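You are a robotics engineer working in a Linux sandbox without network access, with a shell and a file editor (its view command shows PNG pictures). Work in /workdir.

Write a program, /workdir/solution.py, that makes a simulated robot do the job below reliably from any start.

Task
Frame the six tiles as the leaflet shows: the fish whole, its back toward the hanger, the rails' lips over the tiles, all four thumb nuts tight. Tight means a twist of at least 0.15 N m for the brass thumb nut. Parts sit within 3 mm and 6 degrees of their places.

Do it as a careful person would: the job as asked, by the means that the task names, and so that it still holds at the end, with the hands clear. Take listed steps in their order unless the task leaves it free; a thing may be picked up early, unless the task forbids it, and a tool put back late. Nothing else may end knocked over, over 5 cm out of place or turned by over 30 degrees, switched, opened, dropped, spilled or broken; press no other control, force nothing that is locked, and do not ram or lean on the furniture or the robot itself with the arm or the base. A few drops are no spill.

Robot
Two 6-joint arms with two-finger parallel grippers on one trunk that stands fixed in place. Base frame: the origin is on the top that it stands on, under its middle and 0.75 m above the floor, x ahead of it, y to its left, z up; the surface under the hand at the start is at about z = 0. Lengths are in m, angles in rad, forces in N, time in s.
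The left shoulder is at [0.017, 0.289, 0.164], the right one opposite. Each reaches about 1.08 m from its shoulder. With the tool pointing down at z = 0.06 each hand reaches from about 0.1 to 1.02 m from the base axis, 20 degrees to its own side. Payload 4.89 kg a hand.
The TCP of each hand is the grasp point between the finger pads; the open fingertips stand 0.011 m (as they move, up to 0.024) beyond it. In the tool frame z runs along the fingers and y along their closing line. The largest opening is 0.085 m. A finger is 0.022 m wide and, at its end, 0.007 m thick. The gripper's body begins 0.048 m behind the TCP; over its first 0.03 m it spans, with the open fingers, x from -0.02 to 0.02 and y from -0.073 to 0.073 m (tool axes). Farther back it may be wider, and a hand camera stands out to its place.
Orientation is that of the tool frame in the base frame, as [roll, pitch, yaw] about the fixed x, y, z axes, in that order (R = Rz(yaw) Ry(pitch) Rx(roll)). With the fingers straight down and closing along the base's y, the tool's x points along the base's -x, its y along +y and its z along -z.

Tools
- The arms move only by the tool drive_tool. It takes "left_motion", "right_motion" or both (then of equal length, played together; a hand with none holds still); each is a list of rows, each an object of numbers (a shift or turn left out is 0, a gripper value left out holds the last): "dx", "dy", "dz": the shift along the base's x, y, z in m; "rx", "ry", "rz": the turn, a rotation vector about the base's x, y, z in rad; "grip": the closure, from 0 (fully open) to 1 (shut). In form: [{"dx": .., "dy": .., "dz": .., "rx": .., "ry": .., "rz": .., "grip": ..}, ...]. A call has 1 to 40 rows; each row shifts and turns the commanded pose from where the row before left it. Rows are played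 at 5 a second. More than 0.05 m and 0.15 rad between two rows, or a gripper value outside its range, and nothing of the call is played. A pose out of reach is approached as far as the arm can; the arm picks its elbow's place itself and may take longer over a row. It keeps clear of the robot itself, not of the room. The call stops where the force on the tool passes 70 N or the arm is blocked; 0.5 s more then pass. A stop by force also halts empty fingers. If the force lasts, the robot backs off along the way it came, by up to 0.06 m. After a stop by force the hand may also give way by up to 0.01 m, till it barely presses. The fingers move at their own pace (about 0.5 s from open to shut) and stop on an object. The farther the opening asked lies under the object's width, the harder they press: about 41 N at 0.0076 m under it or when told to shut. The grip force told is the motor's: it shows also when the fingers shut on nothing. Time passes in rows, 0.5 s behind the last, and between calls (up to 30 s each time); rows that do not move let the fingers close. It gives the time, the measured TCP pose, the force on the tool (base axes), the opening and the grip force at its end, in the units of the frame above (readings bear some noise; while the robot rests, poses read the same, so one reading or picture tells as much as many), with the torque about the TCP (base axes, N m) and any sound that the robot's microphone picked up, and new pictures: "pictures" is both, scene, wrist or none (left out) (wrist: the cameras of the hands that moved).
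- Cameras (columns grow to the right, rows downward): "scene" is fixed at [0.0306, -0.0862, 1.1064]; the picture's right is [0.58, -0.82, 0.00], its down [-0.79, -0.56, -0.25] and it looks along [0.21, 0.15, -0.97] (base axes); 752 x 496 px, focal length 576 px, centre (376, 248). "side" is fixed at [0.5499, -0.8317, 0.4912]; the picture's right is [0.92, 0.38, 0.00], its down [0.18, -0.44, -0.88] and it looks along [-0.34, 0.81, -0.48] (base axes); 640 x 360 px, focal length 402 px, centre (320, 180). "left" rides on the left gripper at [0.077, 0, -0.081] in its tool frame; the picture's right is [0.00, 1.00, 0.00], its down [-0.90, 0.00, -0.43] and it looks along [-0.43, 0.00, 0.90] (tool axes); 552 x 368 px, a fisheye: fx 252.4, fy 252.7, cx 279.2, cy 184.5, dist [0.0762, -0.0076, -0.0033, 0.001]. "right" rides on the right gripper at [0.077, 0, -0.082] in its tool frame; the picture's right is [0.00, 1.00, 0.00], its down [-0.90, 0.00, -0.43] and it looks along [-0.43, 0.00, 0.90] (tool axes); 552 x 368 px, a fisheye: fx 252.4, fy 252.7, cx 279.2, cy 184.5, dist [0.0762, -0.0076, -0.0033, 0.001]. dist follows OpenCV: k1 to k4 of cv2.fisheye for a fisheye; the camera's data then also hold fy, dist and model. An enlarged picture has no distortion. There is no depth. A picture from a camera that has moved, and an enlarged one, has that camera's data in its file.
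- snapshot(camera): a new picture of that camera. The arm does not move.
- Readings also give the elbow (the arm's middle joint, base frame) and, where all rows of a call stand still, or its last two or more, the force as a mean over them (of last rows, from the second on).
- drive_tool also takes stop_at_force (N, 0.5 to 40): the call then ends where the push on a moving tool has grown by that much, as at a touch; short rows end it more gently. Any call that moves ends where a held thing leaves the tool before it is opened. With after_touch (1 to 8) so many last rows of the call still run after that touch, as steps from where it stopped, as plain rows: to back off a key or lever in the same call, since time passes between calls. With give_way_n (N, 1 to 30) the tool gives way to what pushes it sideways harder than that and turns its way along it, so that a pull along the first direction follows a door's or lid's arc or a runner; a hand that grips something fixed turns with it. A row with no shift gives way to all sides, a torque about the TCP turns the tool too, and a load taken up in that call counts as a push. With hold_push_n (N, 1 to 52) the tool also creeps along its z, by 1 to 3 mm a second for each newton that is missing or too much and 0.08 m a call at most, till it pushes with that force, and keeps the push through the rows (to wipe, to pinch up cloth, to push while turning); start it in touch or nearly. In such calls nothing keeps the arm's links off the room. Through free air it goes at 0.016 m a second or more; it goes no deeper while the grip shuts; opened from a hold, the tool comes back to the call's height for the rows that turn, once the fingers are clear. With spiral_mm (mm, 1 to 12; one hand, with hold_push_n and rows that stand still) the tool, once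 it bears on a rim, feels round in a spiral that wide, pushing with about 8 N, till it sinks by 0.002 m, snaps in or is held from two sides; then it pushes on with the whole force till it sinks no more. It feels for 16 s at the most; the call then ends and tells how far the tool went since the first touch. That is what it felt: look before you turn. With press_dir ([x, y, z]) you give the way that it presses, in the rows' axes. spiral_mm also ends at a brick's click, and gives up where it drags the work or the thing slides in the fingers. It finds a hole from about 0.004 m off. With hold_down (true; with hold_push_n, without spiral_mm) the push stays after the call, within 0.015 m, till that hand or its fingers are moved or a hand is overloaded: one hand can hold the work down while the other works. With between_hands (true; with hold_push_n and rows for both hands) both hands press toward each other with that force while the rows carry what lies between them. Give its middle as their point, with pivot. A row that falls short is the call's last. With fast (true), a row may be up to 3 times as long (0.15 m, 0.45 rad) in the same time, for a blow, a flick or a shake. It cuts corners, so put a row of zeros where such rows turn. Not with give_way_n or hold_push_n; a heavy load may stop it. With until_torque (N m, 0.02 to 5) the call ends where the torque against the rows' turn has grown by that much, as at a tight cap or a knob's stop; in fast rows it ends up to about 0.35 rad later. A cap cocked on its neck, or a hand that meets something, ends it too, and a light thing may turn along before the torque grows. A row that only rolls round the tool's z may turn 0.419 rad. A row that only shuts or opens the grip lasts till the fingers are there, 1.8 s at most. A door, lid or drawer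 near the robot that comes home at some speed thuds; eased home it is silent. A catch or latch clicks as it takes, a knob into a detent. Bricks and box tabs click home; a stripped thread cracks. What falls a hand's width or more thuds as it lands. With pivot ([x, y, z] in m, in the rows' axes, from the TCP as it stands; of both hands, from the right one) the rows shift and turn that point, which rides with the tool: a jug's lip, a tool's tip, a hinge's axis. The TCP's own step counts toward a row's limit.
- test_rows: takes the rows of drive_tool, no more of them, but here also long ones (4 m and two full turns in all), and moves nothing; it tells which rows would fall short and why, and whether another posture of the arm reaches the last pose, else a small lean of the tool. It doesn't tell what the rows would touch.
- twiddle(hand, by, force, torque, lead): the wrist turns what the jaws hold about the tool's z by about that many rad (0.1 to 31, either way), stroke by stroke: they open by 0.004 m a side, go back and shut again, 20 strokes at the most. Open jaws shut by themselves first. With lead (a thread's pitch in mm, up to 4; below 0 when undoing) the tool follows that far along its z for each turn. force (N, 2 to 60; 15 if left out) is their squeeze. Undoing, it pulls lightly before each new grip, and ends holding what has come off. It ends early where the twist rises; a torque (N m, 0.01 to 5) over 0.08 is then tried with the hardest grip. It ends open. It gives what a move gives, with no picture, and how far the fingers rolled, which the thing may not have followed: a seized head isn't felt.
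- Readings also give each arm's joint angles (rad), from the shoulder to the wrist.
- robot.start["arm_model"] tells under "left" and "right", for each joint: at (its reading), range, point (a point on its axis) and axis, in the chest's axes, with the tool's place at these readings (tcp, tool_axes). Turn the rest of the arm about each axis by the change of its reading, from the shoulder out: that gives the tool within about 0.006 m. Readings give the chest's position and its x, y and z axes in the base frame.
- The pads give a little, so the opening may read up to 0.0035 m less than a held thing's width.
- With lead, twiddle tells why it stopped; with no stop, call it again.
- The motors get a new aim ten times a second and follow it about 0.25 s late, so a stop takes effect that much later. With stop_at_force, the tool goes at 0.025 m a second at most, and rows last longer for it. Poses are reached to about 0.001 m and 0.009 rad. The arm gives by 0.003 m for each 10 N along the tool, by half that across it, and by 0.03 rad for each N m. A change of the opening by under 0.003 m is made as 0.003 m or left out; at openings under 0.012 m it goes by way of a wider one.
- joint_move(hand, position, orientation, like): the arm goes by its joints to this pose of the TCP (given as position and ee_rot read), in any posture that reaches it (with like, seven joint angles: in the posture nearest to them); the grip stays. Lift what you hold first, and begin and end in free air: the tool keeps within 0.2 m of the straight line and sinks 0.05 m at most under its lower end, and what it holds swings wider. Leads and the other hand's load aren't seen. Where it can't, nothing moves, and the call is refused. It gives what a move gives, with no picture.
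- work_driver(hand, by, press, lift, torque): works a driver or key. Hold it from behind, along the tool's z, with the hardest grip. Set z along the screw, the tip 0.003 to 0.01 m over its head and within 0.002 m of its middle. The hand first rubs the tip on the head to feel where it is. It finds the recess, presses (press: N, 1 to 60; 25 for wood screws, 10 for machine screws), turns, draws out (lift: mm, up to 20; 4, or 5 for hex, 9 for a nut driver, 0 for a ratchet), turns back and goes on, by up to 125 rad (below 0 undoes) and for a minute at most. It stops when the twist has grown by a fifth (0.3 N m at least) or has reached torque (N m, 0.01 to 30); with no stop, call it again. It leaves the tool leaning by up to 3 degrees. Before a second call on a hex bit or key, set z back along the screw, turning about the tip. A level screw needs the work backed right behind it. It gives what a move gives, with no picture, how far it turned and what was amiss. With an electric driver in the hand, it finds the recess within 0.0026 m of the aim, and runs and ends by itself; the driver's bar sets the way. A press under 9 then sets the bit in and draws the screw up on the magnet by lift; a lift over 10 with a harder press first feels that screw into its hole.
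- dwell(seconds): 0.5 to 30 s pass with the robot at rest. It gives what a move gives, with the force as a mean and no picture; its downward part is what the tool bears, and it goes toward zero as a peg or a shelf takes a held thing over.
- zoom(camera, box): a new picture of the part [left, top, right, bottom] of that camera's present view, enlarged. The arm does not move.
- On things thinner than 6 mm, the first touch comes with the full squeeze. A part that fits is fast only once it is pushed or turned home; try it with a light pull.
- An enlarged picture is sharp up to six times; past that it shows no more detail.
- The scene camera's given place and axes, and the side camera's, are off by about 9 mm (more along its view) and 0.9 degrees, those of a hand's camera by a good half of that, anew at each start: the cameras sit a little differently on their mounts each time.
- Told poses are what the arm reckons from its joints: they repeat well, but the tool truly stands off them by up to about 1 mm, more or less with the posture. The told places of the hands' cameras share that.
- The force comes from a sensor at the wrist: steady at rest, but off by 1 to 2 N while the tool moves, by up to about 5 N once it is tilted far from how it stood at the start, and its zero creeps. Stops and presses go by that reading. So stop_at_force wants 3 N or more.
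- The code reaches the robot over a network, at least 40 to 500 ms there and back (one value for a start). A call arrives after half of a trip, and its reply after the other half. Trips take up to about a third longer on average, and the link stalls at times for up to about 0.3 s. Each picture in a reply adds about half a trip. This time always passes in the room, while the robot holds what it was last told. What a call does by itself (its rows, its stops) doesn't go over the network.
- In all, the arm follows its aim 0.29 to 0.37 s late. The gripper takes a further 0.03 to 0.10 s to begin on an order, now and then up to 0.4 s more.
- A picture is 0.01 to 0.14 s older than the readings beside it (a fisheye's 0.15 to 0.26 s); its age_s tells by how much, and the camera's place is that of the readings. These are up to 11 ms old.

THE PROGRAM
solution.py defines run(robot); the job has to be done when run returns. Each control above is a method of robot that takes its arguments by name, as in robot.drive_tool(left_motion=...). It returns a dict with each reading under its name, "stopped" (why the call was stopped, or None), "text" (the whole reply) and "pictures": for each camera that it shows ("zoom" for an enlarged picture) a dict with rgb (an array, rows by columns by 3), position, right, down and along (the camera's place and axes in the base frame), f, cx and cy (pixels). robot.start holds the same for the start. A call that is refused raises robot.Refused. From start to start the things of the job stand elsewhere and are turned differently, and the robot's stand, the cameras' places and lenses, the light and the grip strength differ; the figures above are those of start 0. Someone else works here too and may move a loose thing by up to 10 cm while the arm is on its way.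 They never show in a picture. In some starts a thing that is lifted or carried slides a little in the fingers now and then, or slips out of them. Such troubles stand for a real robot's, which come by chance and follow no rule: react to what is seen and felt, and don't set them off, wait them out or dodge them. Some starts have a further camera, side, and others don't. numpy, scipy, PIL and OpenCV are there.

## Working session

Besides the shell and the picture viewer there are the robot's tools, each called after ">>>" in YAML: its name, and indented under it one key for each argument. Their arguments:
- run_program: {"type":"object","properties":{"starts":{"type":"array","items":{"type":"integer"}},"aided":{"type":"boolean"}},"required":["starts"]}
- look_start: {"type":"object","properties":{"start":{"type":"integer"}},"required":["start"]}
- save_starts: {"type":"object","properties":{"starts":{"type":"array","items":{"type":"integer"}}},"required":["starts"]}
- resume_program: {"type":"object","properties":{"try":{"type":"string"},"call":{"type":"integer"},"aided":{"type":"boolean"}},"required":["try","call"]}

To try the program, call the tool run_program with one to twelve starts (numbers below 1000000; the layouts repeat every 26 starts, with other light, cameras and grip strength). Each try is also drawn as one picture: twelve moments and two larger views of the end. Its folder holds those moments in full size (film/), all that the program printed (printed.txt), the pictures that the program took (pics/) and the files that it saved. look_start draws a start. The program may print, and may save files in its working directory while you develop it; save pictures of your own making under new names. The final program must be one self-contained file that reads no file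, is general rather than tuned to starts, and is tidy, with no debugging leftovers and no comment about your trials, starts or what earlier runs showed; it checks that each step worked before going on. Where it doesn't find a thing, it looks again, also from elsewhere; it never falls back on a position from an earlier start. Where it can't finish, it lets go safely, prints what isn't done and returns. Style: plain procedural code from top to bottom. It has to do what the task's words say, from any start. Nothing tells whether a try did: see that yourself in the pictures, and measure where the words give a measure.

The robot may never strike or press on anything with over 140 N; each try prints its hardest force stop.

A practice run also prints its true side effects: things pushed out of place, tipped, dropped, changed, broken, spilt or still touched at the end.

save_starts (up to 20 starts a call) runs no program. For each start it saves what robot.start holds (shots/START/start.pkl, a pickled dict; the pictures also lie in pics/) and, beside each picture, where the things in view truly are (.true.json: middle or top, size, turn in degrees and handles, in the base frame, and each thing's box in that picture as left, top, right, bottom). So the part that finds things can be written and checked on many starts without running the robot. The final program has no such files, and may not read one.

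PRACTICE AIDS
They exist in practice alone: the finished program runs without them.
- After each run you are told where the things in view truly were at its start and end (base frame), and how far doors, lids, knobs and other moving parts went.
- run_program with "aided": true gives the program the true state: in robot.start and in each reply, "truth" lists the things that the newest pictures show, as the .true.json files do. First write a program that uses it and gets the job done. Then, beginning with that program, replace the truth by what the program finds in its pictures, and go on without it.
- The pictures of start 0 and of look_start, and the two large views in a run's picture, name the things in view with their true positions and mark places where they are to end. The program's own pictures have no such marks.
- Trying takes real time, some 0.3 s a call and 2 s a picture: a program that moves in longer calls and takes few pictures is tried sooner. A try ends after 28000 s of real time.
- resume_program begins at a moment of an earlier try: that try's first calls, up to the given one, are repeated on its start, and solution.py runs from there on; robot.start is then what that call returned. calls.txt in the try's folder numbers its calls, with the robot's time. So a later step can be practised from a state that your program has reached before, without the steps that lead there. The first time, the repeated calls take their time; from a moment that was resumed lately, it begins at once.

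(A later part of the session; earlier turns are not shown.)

```bash
cd /workdir; cat src/80_handle.py
```

```text
# ---------------------------------------------------------------- taking and carrying

def holds(hand, width):
    return -7 * MM < gap_of(hand) - width < 4 * MM


def lift(hand, load=None):
    move(hand, aloft(spot_of(hand), gap_of(hand), load))


def lower(hand, z, force):
    """Goes straight down till the hand meets something, to this height at the lowest. Gives the height reached."""
    move(hand, spot_of(hand) + spot_at(z=z - spot_of(hand)[2]), pace=0.004, stop_at_force=force)
    return spot_of(hand)[2]


def let_go(hand, gap):
    set_gap(hand, gap)
    back = drawn_back(spot_of(hand), 0.02)
    move(hand, back, aloft(back, gap))


def confirm(hand, part):
    """Measures a part that lies flat from close by. Tells whether it lies as it was thought to."""
    kind, before = part["kind"], part["pose"]
    view = look(hand, outline_corners(SHAPES[kind], before, 0.025))
    outline = search_edges([view], SHAPES[kind], before, 8 * MM, 0.05) @ pose_at(0, GRIPS[kind][0])
    likeness, colour, pose = read_part(view, kind, outline)
    note("confirm", kind, part["colour"], likeness, inv(before) @ pose)
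    if likeness < CERTAINTY[kind][1] or colour != part["colour"]:
        forget(part)
        mislay(before, False)
        return False
    part["pose"] = pose_at(*pose[:2, 3], 0, yaw_of(before if kind == "nut" else pose))
    part["range"] = 0.0
    return not differ(before, part["pose"], 8 * MM, 0.15)


def close_on(hand, spot, gap):
    """Comes along the fingers to a spot with them this far open, and shuts them if it gets there."""
    move(hand, drawn_back(spot, 0.022), gap=gap)
    settle(hand, drawn_back(spot, 0.022))
    move(hand, spot, pace=0.004, stop_at_force=5)
    if np.linalg.norm((spot_of(hand) - spot)[:3]) < 3 * MM:
        set_gap(hand, 0)
    note("close on", hand, (spot_of(hand) - spot) * 1000, gap_of(hand), cell["reading"][hand + "_finger_force"])


def grasp(hand, part, grip):
    """Grips and lifts a part, which then counts as loose no more. Tells whether it came up."""
    kind, spot = part["kind"], spot_for(part["pose"] @ grip, spot_of(hand)[3])
    forget(part)
    close_on(hand, spot, open_gap(kind, grip))
    if holds(hand, grip_width(kind, grip)):
        if lies_flat(part) or not move(hand, spot_of(hand) + spot_at(z=0.025), pace=0.005, stop_at_force=8):
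            lift(hand, (SHAPES[kind], inv(grip)))
            return True
    cell["failures"].append((hand, spot))
    let_go(hand, open_gap(kind, grip))
    mislay(part["pose"], True)
    return False


def tip_over(hand):
    """Leaves a part that stands on an edge sideways, so that the upper finger tips it the way the hand is rolled."""
    start = spot_of(hand) + spot_at(z=2 * MM)
    aside = -np.sign(start[5]) * pose_at(yaw=start[3])[:3, 1]
    move(hand, start)
    set_gap(hand, gap_of(hand) + 4 * MM)
    move(hand, start + spot_at(*0.035 * aside), pace=0.005, stop_at_force=8)
    lift(hand)


def set_down(hand, part, grip, spot):
    """Lays the held part on the bench at this spot of the hand, and notes how it lies there."""
    kind = part["kind"]
    gap, load = open_gap(kind, grip), (SHAPES[kind], inv(grip))
    if travel(hand, aloft(spot, gap, load), gap, load):
        move(hand, spot + spot_at(z=0.02), pace=CARRYING_PACE)
    if not holds(hand, grip_width(kind, grip)):
        return mislay(hand_pose(hand), True)
    lower(hand, spot[2] - 7 * MM, 4)
    pose, held = hand_pose(hand) @ load[1], holds(hand, grip_width(kind, grip))
    note("set down", pose, held, (spot_of(hand) - spot)[2] * 1000)
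    if abs(spot[5]) > 0.5:
        tip_over(hand)
    else:
        let_go(hand, gap)
    if held and pose[2, 2] > np.cos(0.25) and pose[2, 3] < 6 * MM:
        cell["parts"].append(dict(part, pose=levelled(pose, 0), range=np.inf))
    else:
        mislay(pose, True)


def rub(hand, trace, push):
    """Pushes down and moves the hand through these points, which are in the board's axes and start where it is."""
    steps = np.diff([(0, 0), (0, 0), *trace], axis=0)
    play(hand, [row_of(cell["board"][:3, :2] @ step, [0, 0, 0]) for step in steps], hold_push_n=push)


def drag(hand, top, shift):
    """Presses the shut fingers on a point on top of a part and draws it by a shift, which is in the board's axes."""
    above = spot_at(*top + [0, 0, fingertip_drop(0) + 0.015], spot_of(hand)[3])
    move(hand, aloft(above, 0), gap=0)
    move(hand, above)
    if lower(hand, above[2] - 0.022, 3) > above[2] - 0.02:
        rub(hand, np.linspace(0, shift, 2 + int(np.linalg.norm(shift) / (3 * MM))), 4)
    lift(hand)


def shove(part):
    """Drags a part that no hand can grip a little way, to where there is most room round it."""
    shape, others = SHAPES[part["kind"]], things(but=part)
    rim = np.c_[outline_corners(shape, part["pose"], 8 * MM), np.zeros(8)]
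    shifts = [SHOVE * np.array([np.cos(turn), np.sin(turn), 0, 0]) for turn in cell["attempts"] + np.arange(6) * np.pi / 3]
    shift = max(shifts, key=lambda shift: sum(min(from_things(ball + shift, others), 5 * MM) for ball in rim))
    top = (pose_at(z=to_surface(part["kind"], part["pose"][2, :3])) @ part["pose"] @ middle_of(part["kind"]))[:3, 3]
    for hand, turn in product(cell["hands"], np.arange(4) * np.pi / 2):
        for spot in windings(hand, pose_at(*top + [0, 0, fingertip_drop(0)], turn)):
            way = np.array([spot, spot + spot_at(*shift)])
            if clearance(hand, way, 0) > 0.015 and travel(hand, aloft(spot, 0), 0, later=way):
                note("shove", part["pose"], shift)
                drag(hand, top, shift[:3] @ cell["board"][:3, :2])
                forget(part)
                return mislay(part["pose"], True)


# ---------------------------------------------------------------- keeping track of the board

def spot_board(view):
    """The pose of a board that may lie anywhere in the view, and how well it matches."""
    guess = find_board(view, area_round(cell["board"], 0.25), 0.3)
    return (None, 0.0) if guess is None else match_board(view, guess)


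def locate_board(hand, load=None):
    """Measures the board anew from where the hand is. Gives the view, or None if it doesn't show the board."""
    view = look(hand, board_points(0.008), load)
    pose, share = match_board(view, cell["board"])
    if share < 0.7:
        whole = look(hand, None, load)
        elsewhere, better = spot_board(whole)
        note("board doubtful", share, better)
        if better > max(share, match_board(whole, pose)[1]) + 0.05:
            view, pose, share = whole, elsewhere, better
    if share < 0.4:
        return None
    before, cell["board"] = cell["board"], pose
    bare = dict(view, blockers=view["blockers"] + fitted())
    fine, fine_share = fit_pose([bare], SHAPES["board"], pose, BOARD_SPREADS, reaches=REACHES[1:])
    view["board"] = fine if fine_share > 0.6 else pose
    note("board", inv(before) @ view["board"], share, fine_share, (inv(pose) @ fine)[:3, 3] * 1000)
    cell["board"] = levelled(view["board"], 0)
    return view


def cramped():
    """Whether the board lies so that the hands have little room at a slot that is still to fill."""
    return any(all(put[0] < 0.5 for put in puts(slot)) for step in cell["steps"] for slot in vacant(step))


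def tow_board():
    """Draws the board by a bare stud toward the middle of the bench, the way on which least lies about."""
    middle = cell["board"][:2, 3]
    way = complex(*HANDIEST_PLACE - middle)
    shifts = [way * min(1, TOW / abs(way)) * np.exp(1j * turn) for turn in (0, 0.4, -0.4, 0.8, -0.8)]
    ends = [pose_at(shift.real, shift.imag) @ cell["board"] for shift in shifts]
    balls = np.vstack([POLE] + [footprint(part["kind"], part["pose"]) for part in cell["parts"]])
    end = max(ends, key=lambda pose: min(from_things(balls, [(pose, SHAPES["board"])]), 0.01))
    shift = spot_at(*end[:2, 3] - middle)
    studs = [cell["board"] @ slot["pose"] for slot in vacant(cell["steps"][-1])]
    for stud in sorted(studs, key=lambda stud: -stud[:2, 3] @ shift[:2]):
        for hand, turn in product(cell["hands"], np.arange(4) * np.pi / 2):
            for spot in windings(hand, pose_at(*stud[:2, 3], FRAME_TOP + 2 * MM + fingertip_drop(0), np.angle(way) + turn)):
                if clearance(hand, [spot, spot + shift], 0.025) > 0.015 and travel(hand, aloft(spot, 0.025), 0.025, later=[spot]):
                    before = cell["board"]
                    if locate_board(hand) is None or differ(before, cell["board"], 5 * MM, 0.05):
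                        return False
                    close_on(hand, spot + spot_at(*(cell["board"] @ inv(before) @ stud - stud)[:2, 3]), 0.025)
                    gripped = abs(gap_of(hand) - 5 * MM) < 3 * MM
                    if gripped:
                        move(hand, spot_of(hand) + shift, pace=0.005, stop_at_force=20)
                        cell["board"] = end
                    set_gap(hand, 0.025)
                    move(hand, at_height(spot_of(hand), 0.15), gap=FULL_GAP)
                    locate_board(hand)
                    note("towed", inv(before) @ cell["board"])
                    return gripped
    return False


# ---------------------------------------------------------------- fitting a part

def measure_load(hand, load):
    """The load as it now sits in the fingers, or None if it isn't found there."""
    shape, held = load
    view = look(hand, outline_corners(shape, hand_pose(hand) @ held, 0.008))
    spreads = [3 * MM, MM, 2 * MM, 0.01, 0.06, 0.015]
    x, share = max((fit_edges([view], shape, lambda x, view: view["hand"] @ small_move(x) @ held, spreads, reaches)
                    for reaches in (REACHES, WIDE_REACHES)), key=lambda fit: fit[1])
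    note("load", small_move(x), share)
    return (shape, small_move(x) @ held) if share > 0.45 else None


def line_up(hand, kind, load, target):
    """Brings the load over its target, measuring both till they stay put. Gives the hand's spot for it to sit there."""
    for _ in range(3):
        before, start, measured = cell["board"], spot_of(hand), measure_load(hand, load)
        view = measured and locate_board(hand, measured)
        if view is None or differ(before, cell["board"], 0.015, 0.15):
            return None
        place = view["board"] @ target
        if kind == "nut":
            close = look(hand, outline_corners(SHAPES["stud"], place, 0.008), measured)
            stud, share = fit_pose([close], SHAPES["stud"], place, [MM, MM, 1e-5, 1e-4, 1e-4, 1e-4], 1.5 * MM)
            note("stud fit", inv(hand_pose(hand)) @ stud @ inv(place) @ hand_pose(hand), share)
            place = stud if share > 0.6 else place
        goal = spot_for(levelled(place, target[2, 3]) @ inv(levelled(measured[1], measured[1][2, 3])), start[3])
        settle(hand, goal + spot_at(z=HOVER[kind]))
        if (np.abs(spot_of(hand) - start)[:4] < [3 * MM, 3 * MM, 15 * MM, 0.04]).all():
            break
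    return goal


def seat_tile(hand, goal, offset):
    """Sets a tile down and, with a light push on it, rubs it in between the ribs and up to those that it is near."""
    left = lower(hand, goal[2] - 3 * MM, 4) - goal[2]
    if left > 4 * MM:
        note("caught", left * 1000)
        return False
    to_and_fro = [] if abs(offset[0]) > 0.5 * MM else [(x * MM, 0) for x in (2, 2, -2, -2, 0)]
    rub(hand, [*to_and_fro, -np.sign(offset.round(3)) * (OFF_THE_RIBS + RIB_PLAY) * (np.abs(offset) < STAND_OFF / 2)], 4)
    note("down", left * 1000, (spot_of(hand) - goal)[2] * 1000, cell["board"][:3, :2].T @ (spot_of(hand) - goal)[:3] * 1000, cell["reading"][hand + "_ft_force"])
    return True


def seat_rail(hand, goal, outward):
    """Slips a rail over its studs, rubbing it round where it catches on them or on a lap, and draws it outward."""
    for height, force in ((11.5 * MM, 4), (0, 8)):
        z = lower(hand, goal[2] + height - 2 * MM, force)
        note("rail at", (spot_of(hand) - goal) * 1000, cell["reading"][hand + "_ft_force"], cell["reading"][hand + "_moment"])
        if z > goal[2] + height + 1.5 * MM:
            rub(hand, RUBBING, force + 2)
            note("rubbed", (spot_of(hand) - goal) * 1000, cell["reading"][hand + "_ft_force"], cell["reading"][hand + "_moment"])
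        if spot_of(hand)[2] > goal[2] + height + 1.5 * MM:
            return False
        if height:
            move(hand, spot_of(hand) + spot_at(*1.5 * MM * outward))
    return True


def seat_nut(hand, goal):
    """Feels a nut on to its stud: it is on when it sinks deeper than it does at a touch beside its hole."""
    def touch(x, y):
        above = goal + spot_at(*pose_of(goal)[:3, :3] @ [x, y, 12 * MM])
        move(hand, at_height(spot_of(hand), above[2]))
        settle(hand, above)
        z = lower(hand, goal[2] + 2 * MM, 3)
        note("touch", x * 1000, y * 1000, (z - goal[2]) * 1000)
        return z

    on_tip = touch(0, 4 * MM)
    return any(holds(hand, GRIPS["nut"][1]) and on_tip - touch(*1.4 * dither) > 1.5 * MM for dither in DITHERS)


def bring_down(hand, slot, load):
    """Lowers the load into its slot, measuring anew and aiming a little aside when it catches. Tells whether it sits."""
    kind, target = slot["kind"], slot["pose"] @ slot["offset"]
    for dither in np.zeros((2, 2)) if kind == "nut" else 0.8 * DITHERS:
        goal = line_up(hand, kind, load, target @ pose_at(*dither))
        if goal is None or not holds(hand, GRIPS[kind][1]):
            return False
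        if kind == "tile":
            sits = seat_tile(hand, goal, slot["offset"][:2, 3])
        else:
            sits = seat_nut(hand, goal) if kind == "nut" else seat_rail(hand, goal, -(cell["board"] @ target)[:3, 1])
        if sits or not holds(hand, GRIPS[kind][1]):
            return sits
        move(hand, at_height(spot_of(hand), goal[2] + HOVER[kind]))
    return False


def grip_anew(hand, start, z, gap):
    """Lets go of the nut, turns back to the stroke's start and grips again at this height."""
    back = on_grid(np.array([*start[:2], z, *start[3:]]) - spot_of(hand))
    count = max(1, int(np.ceil(abs(back[3]) / 0.4)))
    play(hand, [{"grip": closure(0.031)}] + [{"rz": back[3] / count}] * count
         + [row_of([*back[:2] * (np.abs(back[:2]) > 1.5 * MM), min(0.0, back[2])], [0, 0, 0]), {"grip": closure(gap)}])


def run_down(hand, stroke):
    """Runs a nut down its stud in quick strokes with a light grip. Tells whether it came to bear."""
    start, total, count = spot_of(hand), 0.0, int(np.ceil(stroke / 0.4))
    lowest = FRAME_TOP + grips("nut")[0][2, 3] - 1.5 * MM
    play(hand, [{"dz": -MM}])
    for _ in range(int(LONGEST_RUN / stroke) + 1):
        bears = "torque grew" in (play(hand, [{"rz": -stroke / count}] * count, until_torque=0.15) or "")
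        total += start[3] - spot_of(hand)[3]
        grip_anew(hand, start, max(lowest, start[2] - total / (2 * np.pi) * THREAD_PITCH), 0 if bears else 0.021)
        if bears or not holds(hand, GRIPS["nut"][1]) or gap_of(hand) < 0.0215:
            break
    note("run down", total, bears, (spot_of(hand) - start) * 1000)
    return bears


def tighten(hand, stroke, unloaded):
    """Turns a nut on in small steps with the hardest grip, reading the torque after each. Tells whether it is tight."""
    start, torques = spot_of(hand), []
    for _ in range(3):
        for _ in range(int(min(stroke, 0.8) / TIGHTENING_STEP)):
            play(hand, [{"rz": -TIGHTENING_STEP}])
            torques.append(cell["reading"][hand + "_moment"][2] - unloaded)
            if torques[-1] > AMPLY_TIGHT or sum(torque > TIGHT for torque in torques[-4:]) == 4:
                note("tight", np.array(torques), unloaded)
                return True
        grip_anew(hand, start, start[2], 0)
    note("not tight", np.array(torques), unloaded)
    return False


def measure_slot(hand, slot):
    """Measures the part in a slot anew. Tells whether it was found there."""
    view = locate_board(hand)
    if view is None:
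        return False
    view["blockers"] += fitted(but=slot)
    kind, home, yaw = slot["kind"], view["board"] @ slot["pose"], yaw_of(slot["offset"])
    spreads = [2 * MM] * 3 + [0.03, 0.03, 1e-4 if kind == "nut" else 0.03]
    if kind == "tile":
        pose = match_face(view, slot["colour"], [home @ pose_at(yaw=turn) for turn in np.linspace(0, yaw, 1 + int(abs(yaw) / 0.04))])
        pose, share = (None, 0.0) if pose is None else fit_pose([view], SHAPES[kind], pose, spreads, reaches=REACHES[1:])
    else:
        pose, share = fit_pose([view], SHAPES[kind], home @ slot["offset"], spreads, 3 * MM, spreads[-1])
    note("slot", slot["name"], None if pose is None else inv(home) @ pose, share)
    if share > 0.4:
        slot["offset"] = inv(home) @ pose
    return share > 0.4


def nudge(hand, slot, outward, proud):
    """Pushes a tile that stands proud of its place by that much inward, with the shut fingers."""
    way = cell["board"][:3, :2] @ outward
    square = yaw_of(cell["board"]) + np.round((spot_of(hand)[3] - yaw_of(cell["board"])) / (np.pi / 2)) * np.pi / 2
    reach = np.abs(way @ pose_at(yaw=square)[:3, :2]) @ SHUT_FINGERS
    edge = moved(cell["board"] @ slot["pose"], [*24 * MM * outward, 3 * MM + fingertip_drop(0)]) + reach * way
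    end = spot_at(*edge - RIB_PLAY * way, square)
    behind = end + spot_at(*way * (proud + 5 * MM))
    move(hand, at_height(behind, end[2] + 0.025), gap=0)
    settle(hand, at_height(behind, end[2] + 0.025))
    if lower(hand, end[2], 4) < end[2] + 2 * MM:
        move(hand, end, pace=0.003, stop_at_force=8)
        note("nudge", outward, proud * 1000, (spot_of(hand) - end)[:3] @ way * 1000)
        move(hand, behind)
    lift(hand)


def true_up(hand, slot):
    """Draws a laid tile off a rib that it lies on, and pushes it in till it leaves room for the rails.

    Tells whether it was found in its slot.
    """
    (column, row), start = TILE_PLACES[slot["colour"]], spot_of(hand)
    sides = [np.array(side, float) for side in ((0, row), (column, 0)) if any(side)]
    free = [side for side in sides if from_things(np.r_[moved(cell["board"] @ slot["pose"], [*32 * MM * side, 9 * MM]), 0], fitted()) > 0]
    ribs = [-side for side in sides] if column else [np.array(side, float) for side in ((0, -row), (1, 0), (-1, 0))]
    for _ in range(5):
        if not measure_slot(hand, slot):
            return False
        corners = outline_corners(SHAPES["tile"], slot["offset"])[:, :2]
        overlaps = [(corners @ side).max() - 24 * MM for side in ribs]
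        proud = [(corners @ side).max() - 24 * MM for side in free]
        if max(overlaps) > 2.5 * MM:
            shift = -sum(side * (overlap + MM * abs(side @ sum(sides))) for side, overlap in zip(ribs, overlaps) if overlap > 2 * MM)
            note("drag", shift * 1000)
            drag(hand, moved(cell["board"] @ slot["pose"] @ slot["offset"], [0, 0, 10 * MM]), shift)
        elif max(proud, default=0) > 1.1 * MM:
            nudge(hand, slot, free[np.argmax(proud)], max(proud))
        else:
            break
        move(hand, start, gap=GRIPS["tile"][1] + GRIP_PLAY)
    return True


def finish(hand, slot, stroke, unloaded):
    """With the hand on the part in a slot or over it: screws a nut on, lets go, trues a tile up, and checks the result."""
    kind, tight = slot["kind"], False
    if holds(hand, GRIPS[kind][1]):
        if kind == "nut":
            bears = run_down(hand, stroke)
            tight, slot["idle"], slot["offset"] = bears and tighten(hand, stroke, unloaded), not bears, pose_at(z=0 if bears else 3 * MM)
        set_gap(hand, GRIPS[kind][1] + 5 * MM)
    lift(hand)
    found = true_up(hand, slot) if kind == "tile" else measure_slot(hand, slot)
    height = slot["offset"][2, 3]
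    slot["idle"] = slot["idle"] and height > 4.5 * MM
    slot["filled"] = tight or found and lies_in(slot, cell["board"] @ slot["pose"] @ slot["offset"])
    slot["done"] = slot["filled"] and height < 2.8 * MM and (tight if kind == "nut" else not differ(slot["offset"], np.eye(4), 2.8 * MM, 0.07))
    if not slot["filled"]:
        mislay(cell["board"] @ slot["pose"], True)
```

```bash
cd /workdir; cat src/90_job.py; cat dev/rec.py dev/log.py dev/truth.py dev/inject.py dev/resume.sh dev/brief.sh; cat tmp/flip.py
```

```text
# ---------------------------------------------------------------- the job

def choices(step):
    """The plans to try for filling one of the step's slots, best first. A part that has gone astray is fetched first."""
    parts, ways_in = candidates(step[0]), [(slot, put) for slot in vacant(step) for put in puts(slot)]
    if not ways_in:
        return []
    strays = [part for part in parts if not lies_flat(part)]
    direct = [] if strays else plans(parts, ways_in)
    if direct and direct[0]["ease"] >= 0.6 * max(put[0] for _, put in ways_in):
        return direct
    return [plan for plan in detours(strays or parts, ways_in) if not direct or plan["ease"] > direct[0]["ease"]] + direct


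def doubt_tiles():
    """Has the tiles looked over again, as long as a rail is still to come."""
    for step in cell["steps"][:len(TILE_PLACES)] if vacant(cell["steps"][-2]) else ():
        step[0]["done"] = False


def carry_out(plan):
    """With the hand over the plan's part: takes it, and fits it in its slot or lays it in a better place."""
    hand, part, slot, grip = plan["hand"], plan["part"], plan["slot"], plan["grip"]
    kind, width = part["kind"], grip_width(part["kind"], grip)
    gap, load = open_gap(kind, grip), (SHAPES[kind], inv(grip))
    if lies_flat(part) and not confirm(hand, part) or not grasp(hand, part, grip):
        return
    if apart(part["pose"], cell["board"]) < STRAY_REACH and not lies_flat(part):
        doubt_tiles()
    if slot is not None and holds(hand, width) and travel(hand, aloft(plan["put"], gap, load), gap, load, [plan["put"]]):
        slot.update(offset=inv(cell["board"] @ slot["pose"]) @ pose_of(plan["put"]) @ load[1], idle=False)
        unloaded = cell["reading"][hand + "_moment"][2]
        if bring_down(hand, slot, load):
            slot["filled"] = True
            return finish(hand, slot, plan["stroke"], unloaded)
        doubt_tiles()
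    if not holds(hand, width):
        note("DROPPED", kind, spot_of(hand))
        return mislay(hand_pose(hand), True)
    if slot is not None:
        cell["failures"].append((hand, plan["put"]))
    set_down(hand, part, grip, plan["put" if slot is None else "pick"])


def revisit(slot):
    """Goes back to a part that lies in its slot but is not done."""
    kind = slot["kind"]
    gap = GRIPS[kind][1] + GRIP_PLAY
    for _, hand, number, spot, stroke, _ in sorted(puts(slot), key=lambda put: put[5] - 4 * put[0])[:6]:
        if travel(hand, aloft(spot, gap), gap, later=[spot]):
            unloaded = cell["reading"][hand + "_moment"][2]
            if kind == "nut" and measure_slot(hand, slot):
                seat = cell["board"] @ slot["pose"] @ pose_at(z=max(slot["offset"][2, 3], 0) + MM)
                close_on(hand, spot_for(seat @ grips(kind)[number], spot[3]), gap)
            return finish(hand, slot, stroke, unloaded)


def work_on(step):
    """Makes one attempt to get on with a step."""
    unfinished = [slot for slot in step if slot["filled"] and not slot["done"]]
    if unfinished:
        return revisit(unfinished[0])
    make_sure(step)
    if not all_at_hand(step) and cell["searches"] < MOST_SEARCHES:
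        return look_for(step)
    options = choices(step)
    for plan in options[:8]:
        hand, kind = plan["hand"], step[0]["kind"]
        gap, load = open_gap(kind, plan["grip"]), (SHAPES[kind], inv(plan["grip"]))
        note("plan", plan["slot"]["name"] if plan["slot"] else "detour", hand, plan["pick"], plan["put"], plan["ease"], plan.get("stroke"))
        if travel(hand, aloft(plan["pick"], gap, load), gap, later=[plan["pick"], aloft(plan["put"], gap, load), plan["put"]]):
            return carry_out(plan)
        cell["failures"].append((hand, plan["pick"]))
    if candidates(step[0]) and not options:
        shove(min(candidates(step[0]), key=lies_flat))


def assemble():
    """Works on the first step that isn't done, again and again, for as long as the job gets on."""
    roomy, most_done, setbacks = pose_at(z=1), 0, 0
    while setbacks < MOST_ATTEMPTS:
        steps = [step for step in cell["steps"] if not all(slot["done"] for slot in step)]
        if not steps:
            return
        if differ(roomy, cell["board"], 0.01, 0.1) and (not cramped() or tow_board() or setbacks > 1):
            roomy = cell["board"]
        work_on(steps[0])
        cell["attempts"] += 1
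        done = sum(slot["done"] for step in cell["steps"] for slot in step)
        most_done, setbacks = max(most_done, done), 0 if done > most_done else setbacks + (done == most_done)


def stand_clear():
    """Sets down whatever a hand still holds, and parks the arms."""
    for hand in HANDS:
        if gap_of(hand) > 5 * MM and cell["reading"][hand + "_finger_force"] > 10:
            lower(hand, 0.02, 4)
            let_go(hand, gap_of(hand) + 5 * MM)
    for hand in HANDS + HANDS[:1]:
        park(hand, parking_spots(hand)[0])


def run(robot):
    begin(robot)
    try:
        if get_bearings():
            search(kit_complete)
            assemble()
    except robot.Refused as refusal:
        print("The robot refused a call:", refusal)
    stand_clear()
    undone = [slot["name"] + (" (laid, but not checked off)" if slot["filled"] else "")
              for step in cell["steps"] for slot in step if not slot["done"]]
    print("Not done: " + ", ".join(undone) if undone else "The frame is finished.")
_look=look
def look(camera,points=None,load=None):
    v=_look(camera,points,load)
    import inspect
    D.append({**{k:x for k,x in v.items() if k not in('log','rgb','blockers')},'blockers':list(v['blockers']),'jpg':cv2.imencode('.png',v['rgb'])[1],'camera':camera,'t':cell['reading']['clock'],'by':[f.function for f in inspect.stack(0)[1:4]],'board':cell['board'],'filled':[s['name'] for st in cell['steps'] for s in st if s['filled']],'truth':TRUTH[0]})
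    return v
TRUTH=[None]
_call=call
def call(name,**a):
    r=_call(name,**a)
    if 'truth' in r: TRUTH[0]=r['truth']
    s=r.get('stopped')
    if s and 'grew by' not in s and 'as much as was asked' not in s: note('STOP',s[:150])
    if 'sound' in r.get('text','').lower(): note('SOUND',[x for x in r['text'].split('\n') if 'sound' in x.lower()])
    return r
_run=run
def run(robot):
    try: _run(robot)
    except SystemExit: print('gave up')
    finally: pickle.dump(D,open('D.pkl','wb'))

NCALL=[0]
_call2=call
def call(name,**a):
    NCALL[0]+=1
    return _call2(name,**a)
def dump_state():
    S={k:v for k,v in cell.items() if k not in('robot','reading')}
    S['lens']={k:{**{a:b for a,b in v.items() if a not in('log','rgb')},'size':v['rgb'].shape} for k,v in cell['lens'].items()}
    pickle.dump(S,open('state_%d.pkl'%NCALL[0],'wb'))
_work_on=work_on
def work_on(slots):
    dump_state(); note('STATE',NCALL[0],slots[0]['name'],'real %d'%(time.time()-T0))
    if cell['searches']>=1 and not all_at_hand(slots) or time.time()-T0>2400: note('GIVE UP'); raise SystemExit
    return _work_on(slots)
T0=time.time()
import pickle,time
D=[]; LOG=open('log.txt','w')
def fmt(a):
    if isinstance(a,np.ndarray) and a.shape==(4,4): return str(np.round(a[:3,3]*1000,1).tolist()+np.round(np.degrees(Rotation.from_matrix(a[:3,:3]).as_rotvec()),1).tolist())
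    if isinstance(a,np.ndarray): return str(np.round(a,3).tolist())
    if isinstance(a,float): return '%.3g'%a
    return str(a)
def note(*a): print('%4.0f'%cell['reading']['clock'],*map(fmt,a),file=LOG,flush=True)
def truth_list(T):
    out=[]
    for t in T:
        p=pose_at(t['centre'][0],t['centre'][1],0,np.radians(t['yaw'])); n=t['name']
        if 'backboard' in n: out.append(dict(kind='board',colour=None,pose=p@pose_at(0,-.011)))
        elif 'tile picture leaflet' in n: out.append(dict(kind='leaflet',colour=None,pose=p@pose_at(0,-.0965)))
        elif 'picture tile' in n: out.append(dict(kind='tile',colour=n.split()[0],pose=p))
        elif 'frame rail' in n: out.append(dict(kind=n.split()[0]+' rail',colour=None,pose=p@pose_at(0,-.002)))
        elif 'thumb nut' in n: out.append(dict(kind='nut',colour=None,pose=p))
    return out
_follow=follow
INJ={'g':None}
def follow(hand,path,**o):
    if INJ['g'] is None: INJ['g']=np.random.default_rng(int(abs(cell['robot'].start['left_position'][0])*1e4)+SEED)
    g=INJ['g']
    if path is not None and 'pace' in o and CUR[0] in INJ_P and g.random()<INJ_P[CUR[0]]:
        n=len(path) if g.random()<.35 else g.integers(1,len(path)+1)
        _follow(hand,path[:n],**o); w=gap_of(hand)
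        set_gap(hand,w+.004); set_gap(hand,w+.012); note('INJECT',CUR[0],inv(cell['board'])@hand_pose(hand)); set_gap(hand,0)
        return False
    return _follow(hand,path,**o)
CUR=[None]
_carry_out=carry_out
def carry_out(plan):
    CUR[0]=plan['part']['kind'] if plan['slot'] else None
    return _carry_out(plan)
#!/bin/bash
# usage: resume.sh run call [extra files]   builds a solution that goes on from a dumped state
cd /workdir; python3 - "$1" "$2" <<'P' > tmp/state.py
import sys,base64,zlib
b=base64.b64encode(zlib.compress(open(f'runs/{sys.argv[1]}/state_{sys.argv[2]}.pkl','rb').read())).decode()
print(f'''
def begin(robot):
    import base64,zlib
    cell.clear(); cell.update(pickle.loads(zlib.decompress(base64.b64decode("{b}"))))
    for v in cell['lens'].values(): v['rgb']=np.zeros(v['size'],np.uint8)
    cell.update(robot=robot,reading=robot.start); NCALL[0]={sys.argv[2]}
    if 'left_position' not in robot.start: call('dwell',seconds=.5)
def get_bearings(): return True
def kit_complete(): return True
_search3=search
def search(found,near=None): return True if found is kit_complete else _search3(found,near)
''')
P
shift; shift; dev/build.sh dev/truth.py dev/log.py dev/rec.py tmp/state.py "$@"
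#!/bin/bash
# usage: brief.sh run [from-time]
awk -v t=${2:-0} '$1>=t' /workdir/runs/$1/log.txt | grep -vE "^ *[0-9]+ (board |load |close on|confirm|down |rail at|touch|stud fit|calibrated)" | cut -c1-${3:-170}
def truth_rail(name,near):
    r=call('snapshot',camera='left'); T=[t for t in TRUTH[0] if t['name']==name]
    return min(T,key=lambda t:np.linalg.norm(t['centre'][:2]-near[:2])) if T else None
def assemble():
    hand='left'; step=cell['steps'][6]; kind='short rail'
    part=[p for p in candidates(step[0]) if not lies_flat(p)][0]; pose=part['pose']; forget(part)
    for phi,side,v in VARIANTS:
        mid=(pose@middle_of(kind))[:3,3]; ax=pose[:3,0]; yaw=np.arctan2(ax[1],ax[0])
        if abs(wrapped(yaw-.33))>np.pi/2: yaw=yaw+np.pi
        yaw=.33+wrapped(yaw-.33); tilt=np.degrees(np.arccos(pose[2,2]))
        body=moved(pose,[0,0,.0075])
        R=pose_at(yaw=yaw); k=2 if abs(pose[2,1])>.7 else 1; c=pose[:3,k]*np.sign(pose[:3,k]@R[:3,1]); roll=np.arcsin(c[2])
        w=.015 if k==2 else .022
        spot=drawn_back(spot_at(*body,yaw,0,roll),fingertip_drop(w)-.001)
        travel(hand,aloft(spot,w+.014),w+.014); close_on(hand,spot,w+.014)
        move(hand,spot+spot_at(z=.03))
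        put=spot_at(.25,-.19+side*-.02,.055,.33,0,-side*np.radians(phi))
        move(hand,put); z=lower(hand,.02,4)
        start=spot_of(hand); aside=-np.sign(start[5])*pose_at(yaw=start[3])[:3,1]
        play(hand,[{'dz':3*MM}])
        rows=[row_of(aside*v*MM,[0,0,0]) for _ in range(4)]; rows[1]['grip']=closure(gap_of(hand)+4*MM)
        s=play(hand,rows); lift(hand); move(hand,spot_at(.25,-.19,.12,.33))
        t=truth_rail('short frame rail',np.array([.25,-.2]))
        note('FLIP',tilt,phi,side,v,z*1000,s,'->',t['tilt'],t['centre'],t['yaw'],'went',(t['centre']-start[:3])@aside*1000)
        cell['parts']=[p for p in cell['parts'] if apart(p['pose'],pose_at(*t['centre']))>.03]
        n=len(cell['parts']); examine(step,pose_at(*t['centre'],np.radians(t['yaw']))); pose=cell['parts'].pop()['pose']
VARIANTS=[(50,1,20),(50,1,20),(50,-1,20),(50,-1,20),(50,1,30),(50,-1,30),(50,-1,12),(50,1,12)]
```

```bash
cd /workdir; cat dev/edit.py dev/feas.py dev/data.py; cat tmp/d1.py; cat tmp/stop.py tmp/lim.py; ls runs/027_start21 | head -50; dev/brief.sh 027_start21 0 200 | tail -40
```

```text
import re
def sub(f,a,b):
    f='/workdir/src/'+f+'.py'; t=open(f).read(); assert t.count(a)==1,(f,a,t.count(a)); open(f,'w').write(t.replace(a,b))
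def func(f,name,new):
    f='/workdir/src/'+f+'.py'; t=open(f).read(); i=t.index('def '+name+'('); j=i+4
    m=re.search(r'\n\n\n|\n*\Z',t[j:])
    out=t[:i]+new.strip('\n')+t[j+m.start():] if new else t[:i]+t[j+m.end():]
    open(f,'w').write(out)
exec(open('/workdir/dev/head.py').read())
for n in (map(int,sys.argv[1:]) if sys.argv[1:] else range(26)):
    fake_start(n); T=layout(n); t0=time.time()
    cell.update(steps=leaflet_steps(),hands=HANDS,leaflet=[t for t in T if t['kind']=='leaflet'][0]['pose'],board=[t for t in T if t['kind']=='board'][0]['pose'],parts=[t for t in T if t['kind'] in GRIPS])
    at={h:parking_spots(h)[0] for h in HANDS}; spot_of=lambda h:at[h]; gap_of=lambda h:0.05
    def follow(hand,path,gap=None):
        if path is None: return False
        at[hand]=path[-1]; return True
    out=[len(cell['parts'])]
    if 'make_room' in globals():
        b=best_tow(); 
        if b is not None: cell['board']=b; out.append('TOW')
    def route(p):
        h=p['hand']; k=p['part']['kind']; g=open_gap(k); L=(SHAPES[k],inv(p['grip'])); a,b=aloft(p['pick'],g,L),aloft(p['put'],g,L)
        if not travel(h,a,g,later=[p['pick'],b,p['put']]): return 'nopath1'
        if clearance(h,p['pick'],g,L,at[other(h)])<0: return 'blocked pick'
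        if not travel(h,b,g,L,[p['put']]): return 'nopath2'
        if clearance(h,p['put'],g,L,at[other(h)])<0: return 'blocked put'
    for step in cell['steps']:
        for _ in range(len(step)*2):
            S=[s for s in step if not s['filled']]
            if not S: break
            P=[p for p in cell['parts'] if alike(p,S[0])]
            if not P: out.append('missing '+S[0]['name']); break
            errs=[]
            for p in choices(P,S)[:8]:
                r=route(p)
                if not r: break
                errs.append(r)
            else: out.append(('FAIL',S[0]['name'],errs,np.round(P[0]['pose'][:2,3],2).tolist())); S[0]['filled']=True; continue
            if errs: out.append((S[0]['name'],errs))
            if p['slot'] is None:
                out.append(f"{S[0]['name']} detour {p['hand'][0]} e{p['ease']:.2f} l{np.degrees(p['pick'][4]):.0f}"); p['part']['pose']=levelled(pose_of(p['put'])@inv(p['grip']),0); continue
            if p['ease']<.6 or (p['stroke'] and p['stroke']<1.5): out.append((p['slot']['name'],round(p['ease'],2),round(float(p['stroke']),1)))
            p['slot']['filled']=True; forget(p['part'])
    print(n,round(time.time()-t0),out,flush=True)
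exec(open('/workdir/dev/head.py').read())
FILES=[f for f in sorted(glob.glob('/workdir/runs/010_start*/D.pkl')+glob.glob('/workdir/runs/016_start*/D.pkl')) if '010_start4' not in f]
def load(f):
    D=pickle.load(open(f,'rb'))
    return D
def lit(v):
    v['log']=np.log(v['rgb'].astype(np.float32)+25); return v
def name(f): return f.split('/')[-2]
def run_views(run):
    D=pickle.load(open(f'/workdir/runs/{run}/D.pkl','rb'))
    return D
def V(v):
    v=dict(v); v['rgb']=cv2.imdecode(v['jpg'],1); v['blockers']=list(v['blockers']); return lit(v)
def state(v):
    cell['steps']=leaflet_steps(); cell['board']=v['board']
    for st in cell['steps']:
        for s in st: s['filled']=s['name'] in v['filled']
def drop_sets(runs=None):
    out=[]
    for f in sorted(glob.glob('/workdir/runs/*/D.pkl')):
        run=name(f)
        if run<'024' or (runs and not any(run.startswith(r) for r in runs)): continue
        last=None
        for v in pickle.load(open(f,'rb')):
            if 'drop' in v:
                if last is None or not np.array_equal(last,v['place']): out.append((run,[]))
                out[-1][1].append(v); last=v['place']
    return out
def true_of(v):
    kind,col=v['drop']; key={'tile':f'{col} picture tile','nut':'brass thumb nut'}.get(kind) or kind.replace(' ',' frame ')
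    T=[t for t in v['truth'] if t['name']==key]
    return min(T,key=lambda t:np.linalg.norm(t['centre'][:2]-v['place'][:2,3])) if T else None
exec(open('/workdir/dev/data.py').read())
note=lambda *a:None
fake_start(0); at={h:parking_spots(h)[0] for h in HANDS}; spot_of=lambda h:at[h]; gap_of=lambda h:0.05
S=pickle.load(open('tmp/strays_024.pkl','rb'))+pickle.load(open('tmp/strays_026.pkl','rb'))
sel=[int(a) for a in sys.argv[1:]] or range(len(S))
for i in sel:
    run,kind,col,p,parts,board,filled,leaflet=S[i]
    if p is None: continue
    cell.update(steps=leaflet_steps(),hands=HANDS,leaflet=leaflet,board=board,parts=[dict(q,sure=True) for q in parts])
    for st in cell['steps']:
        for s in st: s['filled']=s['name'] in filled
    step=[st for st in cell['steps'] if alike(st[0],dict(kind=kind,colour=col))][0]
    if kind=='nut': p=p@pose_at(yaw=np.arctan2(p[2,1],p[2,0]))
    out=[]; t0=time.time(); rel=inv(board)@p@middle_of(kind)
    for hop in range(4):
        flat=p[2,2]>np.cos(.1 if kind=='nut' else .04) and p[2,3]<.0025
        part=dict(kind=kind,colour=col,pose=levelled(p,0) if flat else p,range=0,sure=True); cell['parts'].append(part)
        if flat and hop: break
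        ways=[(s,put) for s in vacant(step) for put in puts(s)]
        P=detours([part],ways); forget(part)
        if not P: out.append('NONE tilt %d grips %d'%(np.degrees(np.arccos(p[2,2])),len(leaning_grips(part)))); break
        q=P[0]; end=pose_of(q['put'])@inv(q['grip']); fall=outline_corners(SHAPES[kind],end)[:,2].min()
        out.append('%d->%d %s e%.1f l%d r%d / l%d r%d fall %d'%(np.degrees(np.arccos(p[2,2])),np.degrees(np.arccos(min(end[2,2],1))),q['hand'][0],q['ease'],*np.degrees(q['pick'][4:]),*np.degrees(q['put'][4:]),fall*1000))
        # settle on the nearest face
        R=end[:3,:3]; k=np.abs(R[2]).argmax(); a=R[:,k]*np.sign(R[2,k])
        if kind=='nut' and k<2: a=np.cross(np.cross(R[:,2],[0,0,1]),R[:,2]); a/=np.linalg.norm(a)
        T=np.eye(4); T[:3,:3]=Rotation.align_vectors([[0,0,1]],[a])[0].as_matrix()@R; T[:3,3]=end[:3,3]
        if kind=='nut': T=T@pose_at(yaw=np.arctan2(T[2,1],T[2,0]))
        T[2,3]-=outline_corners(SHAPES[kind],T)[:,2].min(); p=T
    print(i,run,kind,np.round(rel[:3,3]*1000).tolist(),'%.0fs'%(time.time()-t0),out,flush=True)
_w2=work_on; CNT=[0]
def work_on(step):
    CNT[0]+=1
    if CNT[0]>LIMIT: raise SystemExit
    return _w2(step)
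LIMIT=6
D.pkl
calls.txt
film
film.png
log.txt
pics
printed.txt
solution.py
state_102.pkl
state_117.pkl
state_123.pkl
state_142.pkl
state_153.pkl
state_157.pkl
state_179.pkl
state_206.pkl
state_219.pkl
state_242.pkl
state_272.pkl
state_281.pkl
state_293.pkl
state_304.pkl
state_308.pkl
state_312.pkl
state_316.pkl
state_320.pkl
state_324.pkl
state_331.pkl
state_343.pkl
state_373.pkl
state_381.pkl
state_398.pkl
state_409.pkl
state_433.pkl
state_444.pkl
state_456.pkl
state_463.pkl
state_475.pkl
state_486.pkl
state_501.pkl
state_514.pkl
state_532.pkl
state_540.pkl
state_552.pkl
state_563.pkl
state_79.pkl
 711 set down [260.2, -239.9, 24.6, -25.6, 154.2, -71.7] True
 714 MISLAID [260.2, -239.9, 24.6, -25.6, 154.2, -71.7] True
 714 STATE 409 short rail at the tail real 384
 789 examine short rail None [265.2, -256.2, 7.5, 0.0, 0.0, 19.9] [266.5, -257.7, 15.5, -31.2, 177.0, -1.0] 0.671
 789 STATE 433 short rail at the tail real 417
 789 plan detour left [0.266, -0.256, 0.027, 0.348, -0.0, -0.012] [0.262, -0.157, 0.034, 0.35, -0.0, 0.873] 1 None
 809 set down [260.3, -149.8, 21.3, 27.1, -153.9, -71.6] True
 812 MISLAID [260.3, -149.8, 21.3, 27.1, -153.9, -71.6] True
 812 STATE 444 short rail at the tail real 429
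 838 examine short rail None [253.6, -131.4, 7.5, 0.0, 0.0, 24.1] [254.6, -132.1, 15.4, -38.7, 175.5, -2.1] 0.769
 838 STATE 456 short rail at the tail real 443
 838 plan detour left [0.254, -0.13, 0.026, 0.435, 0.0, -0.024] [0.256, -0.171, 0.034, 0.434, -0.0, -0.873] 1 None
 850 STOP stopped in row 5 (left hand): the held thing left the tool; the commanded pose is now the measured one
 853 MISLAID [254.6, -132.1, 15.4, -38.7, 175.5, -2.1] True
 853 STATE 463 short rail at the tail real 451
 877 examine short rail None [258.5, -137.1, 7.5, -0.0, -0.0, -150.9] [257.6, -136.9, 15.1, -45.4, 174.2, 0.4] 0.839
 877 STATE 475 short rail at the tail real 464
 877 plan detour left [0.257, -0.135, 0.026, -2.632, 0.0, -0.004] [0.255, -0.172, 0.034, -2.632, -0.0, 0.873] 1 None
 897 set down [259.8, -179.3, 24.4, -38.5, 147.7, -69.0] True
 900 MISLAID [259.8, -179.3, 24.4, -38.5, 147.7, -69.0] True
 900 STATE 486 short rail at the tail real 474
 944 examine short rail None [267.4, -192.6, 7.5, 0.0, 0.0, 30.1] [267.7, -194.5, 15.7, -46.6, 173.6, -1.2] 0.87
 944 STATE 501 short rail at the tail real 494
 944 plan detour left [0.267, -0.193, 0.027, 0.524, -0.0, -0.014] [0.225, -0.142, 0.034, 0.524, -0.0, -0.873] 1 None
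 970 set down [230.3, -149.5, 24.1, -40.0, 147.4, -68.6] True
 973 MISLAID [230.3, -149.5, 24.1, -40.0, 147.4, -68.6] True
 973 STATE 514 short rail at the tail real 506
1021 examine short rail None [238.3, -160.8, 7.5, -0.0, -0.0, -156.8] [237.1, -161.1, 15.2, -36.3, 176.1, -1.0] 0.788
1021 STATE 532 short rail at the tail real 527
1021 plan detour left [0.236, -0.159, 0.026, -2.735, -0.0, 0.012] [0.256, -0.201, 0.034, -2.735, -0.0, 0.873] 1 None
1038 STOP stopped in row 4 (left hand): the held thing left the tool; the commanded pose is now the measured one
1038 MISLAID [235.7, -154.3, 85.7, 6.4, -29.5, -154.2] True
1038 STATE 540 short rail at the tail real 535
1058 examine short rail None [230.0, -140.7, 7.5, 0.0, 0.0, 22.5] [229.4, -141.3, 15.0, -37.2, 176.0, -0.6] 0.868
1058 STATE 552 short rail at the tail real 548
1058 plan detour left [0.229, -0.139, 0.026, -2.725, 0.0, 0.006] [0.256, -0.171, 0.034, -2.725, -0.0, 0.873] 1 None
1082 set down [260.6, -180.6, 24.4, -32.3, 151.0, -70.9] True
1085 MISLAID [260.6, -180.6, 24.4, -32.3, 151.0, -70.9] True
1085 STATE 563 short rail at the tail real 559
1120 examine short rail None [268.5, -199.5, 7.5, 0.0, 0.0, 14.7] [269.6, -201.6, 15.2, -23.0, 178.5, -0.0] 0.773
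```

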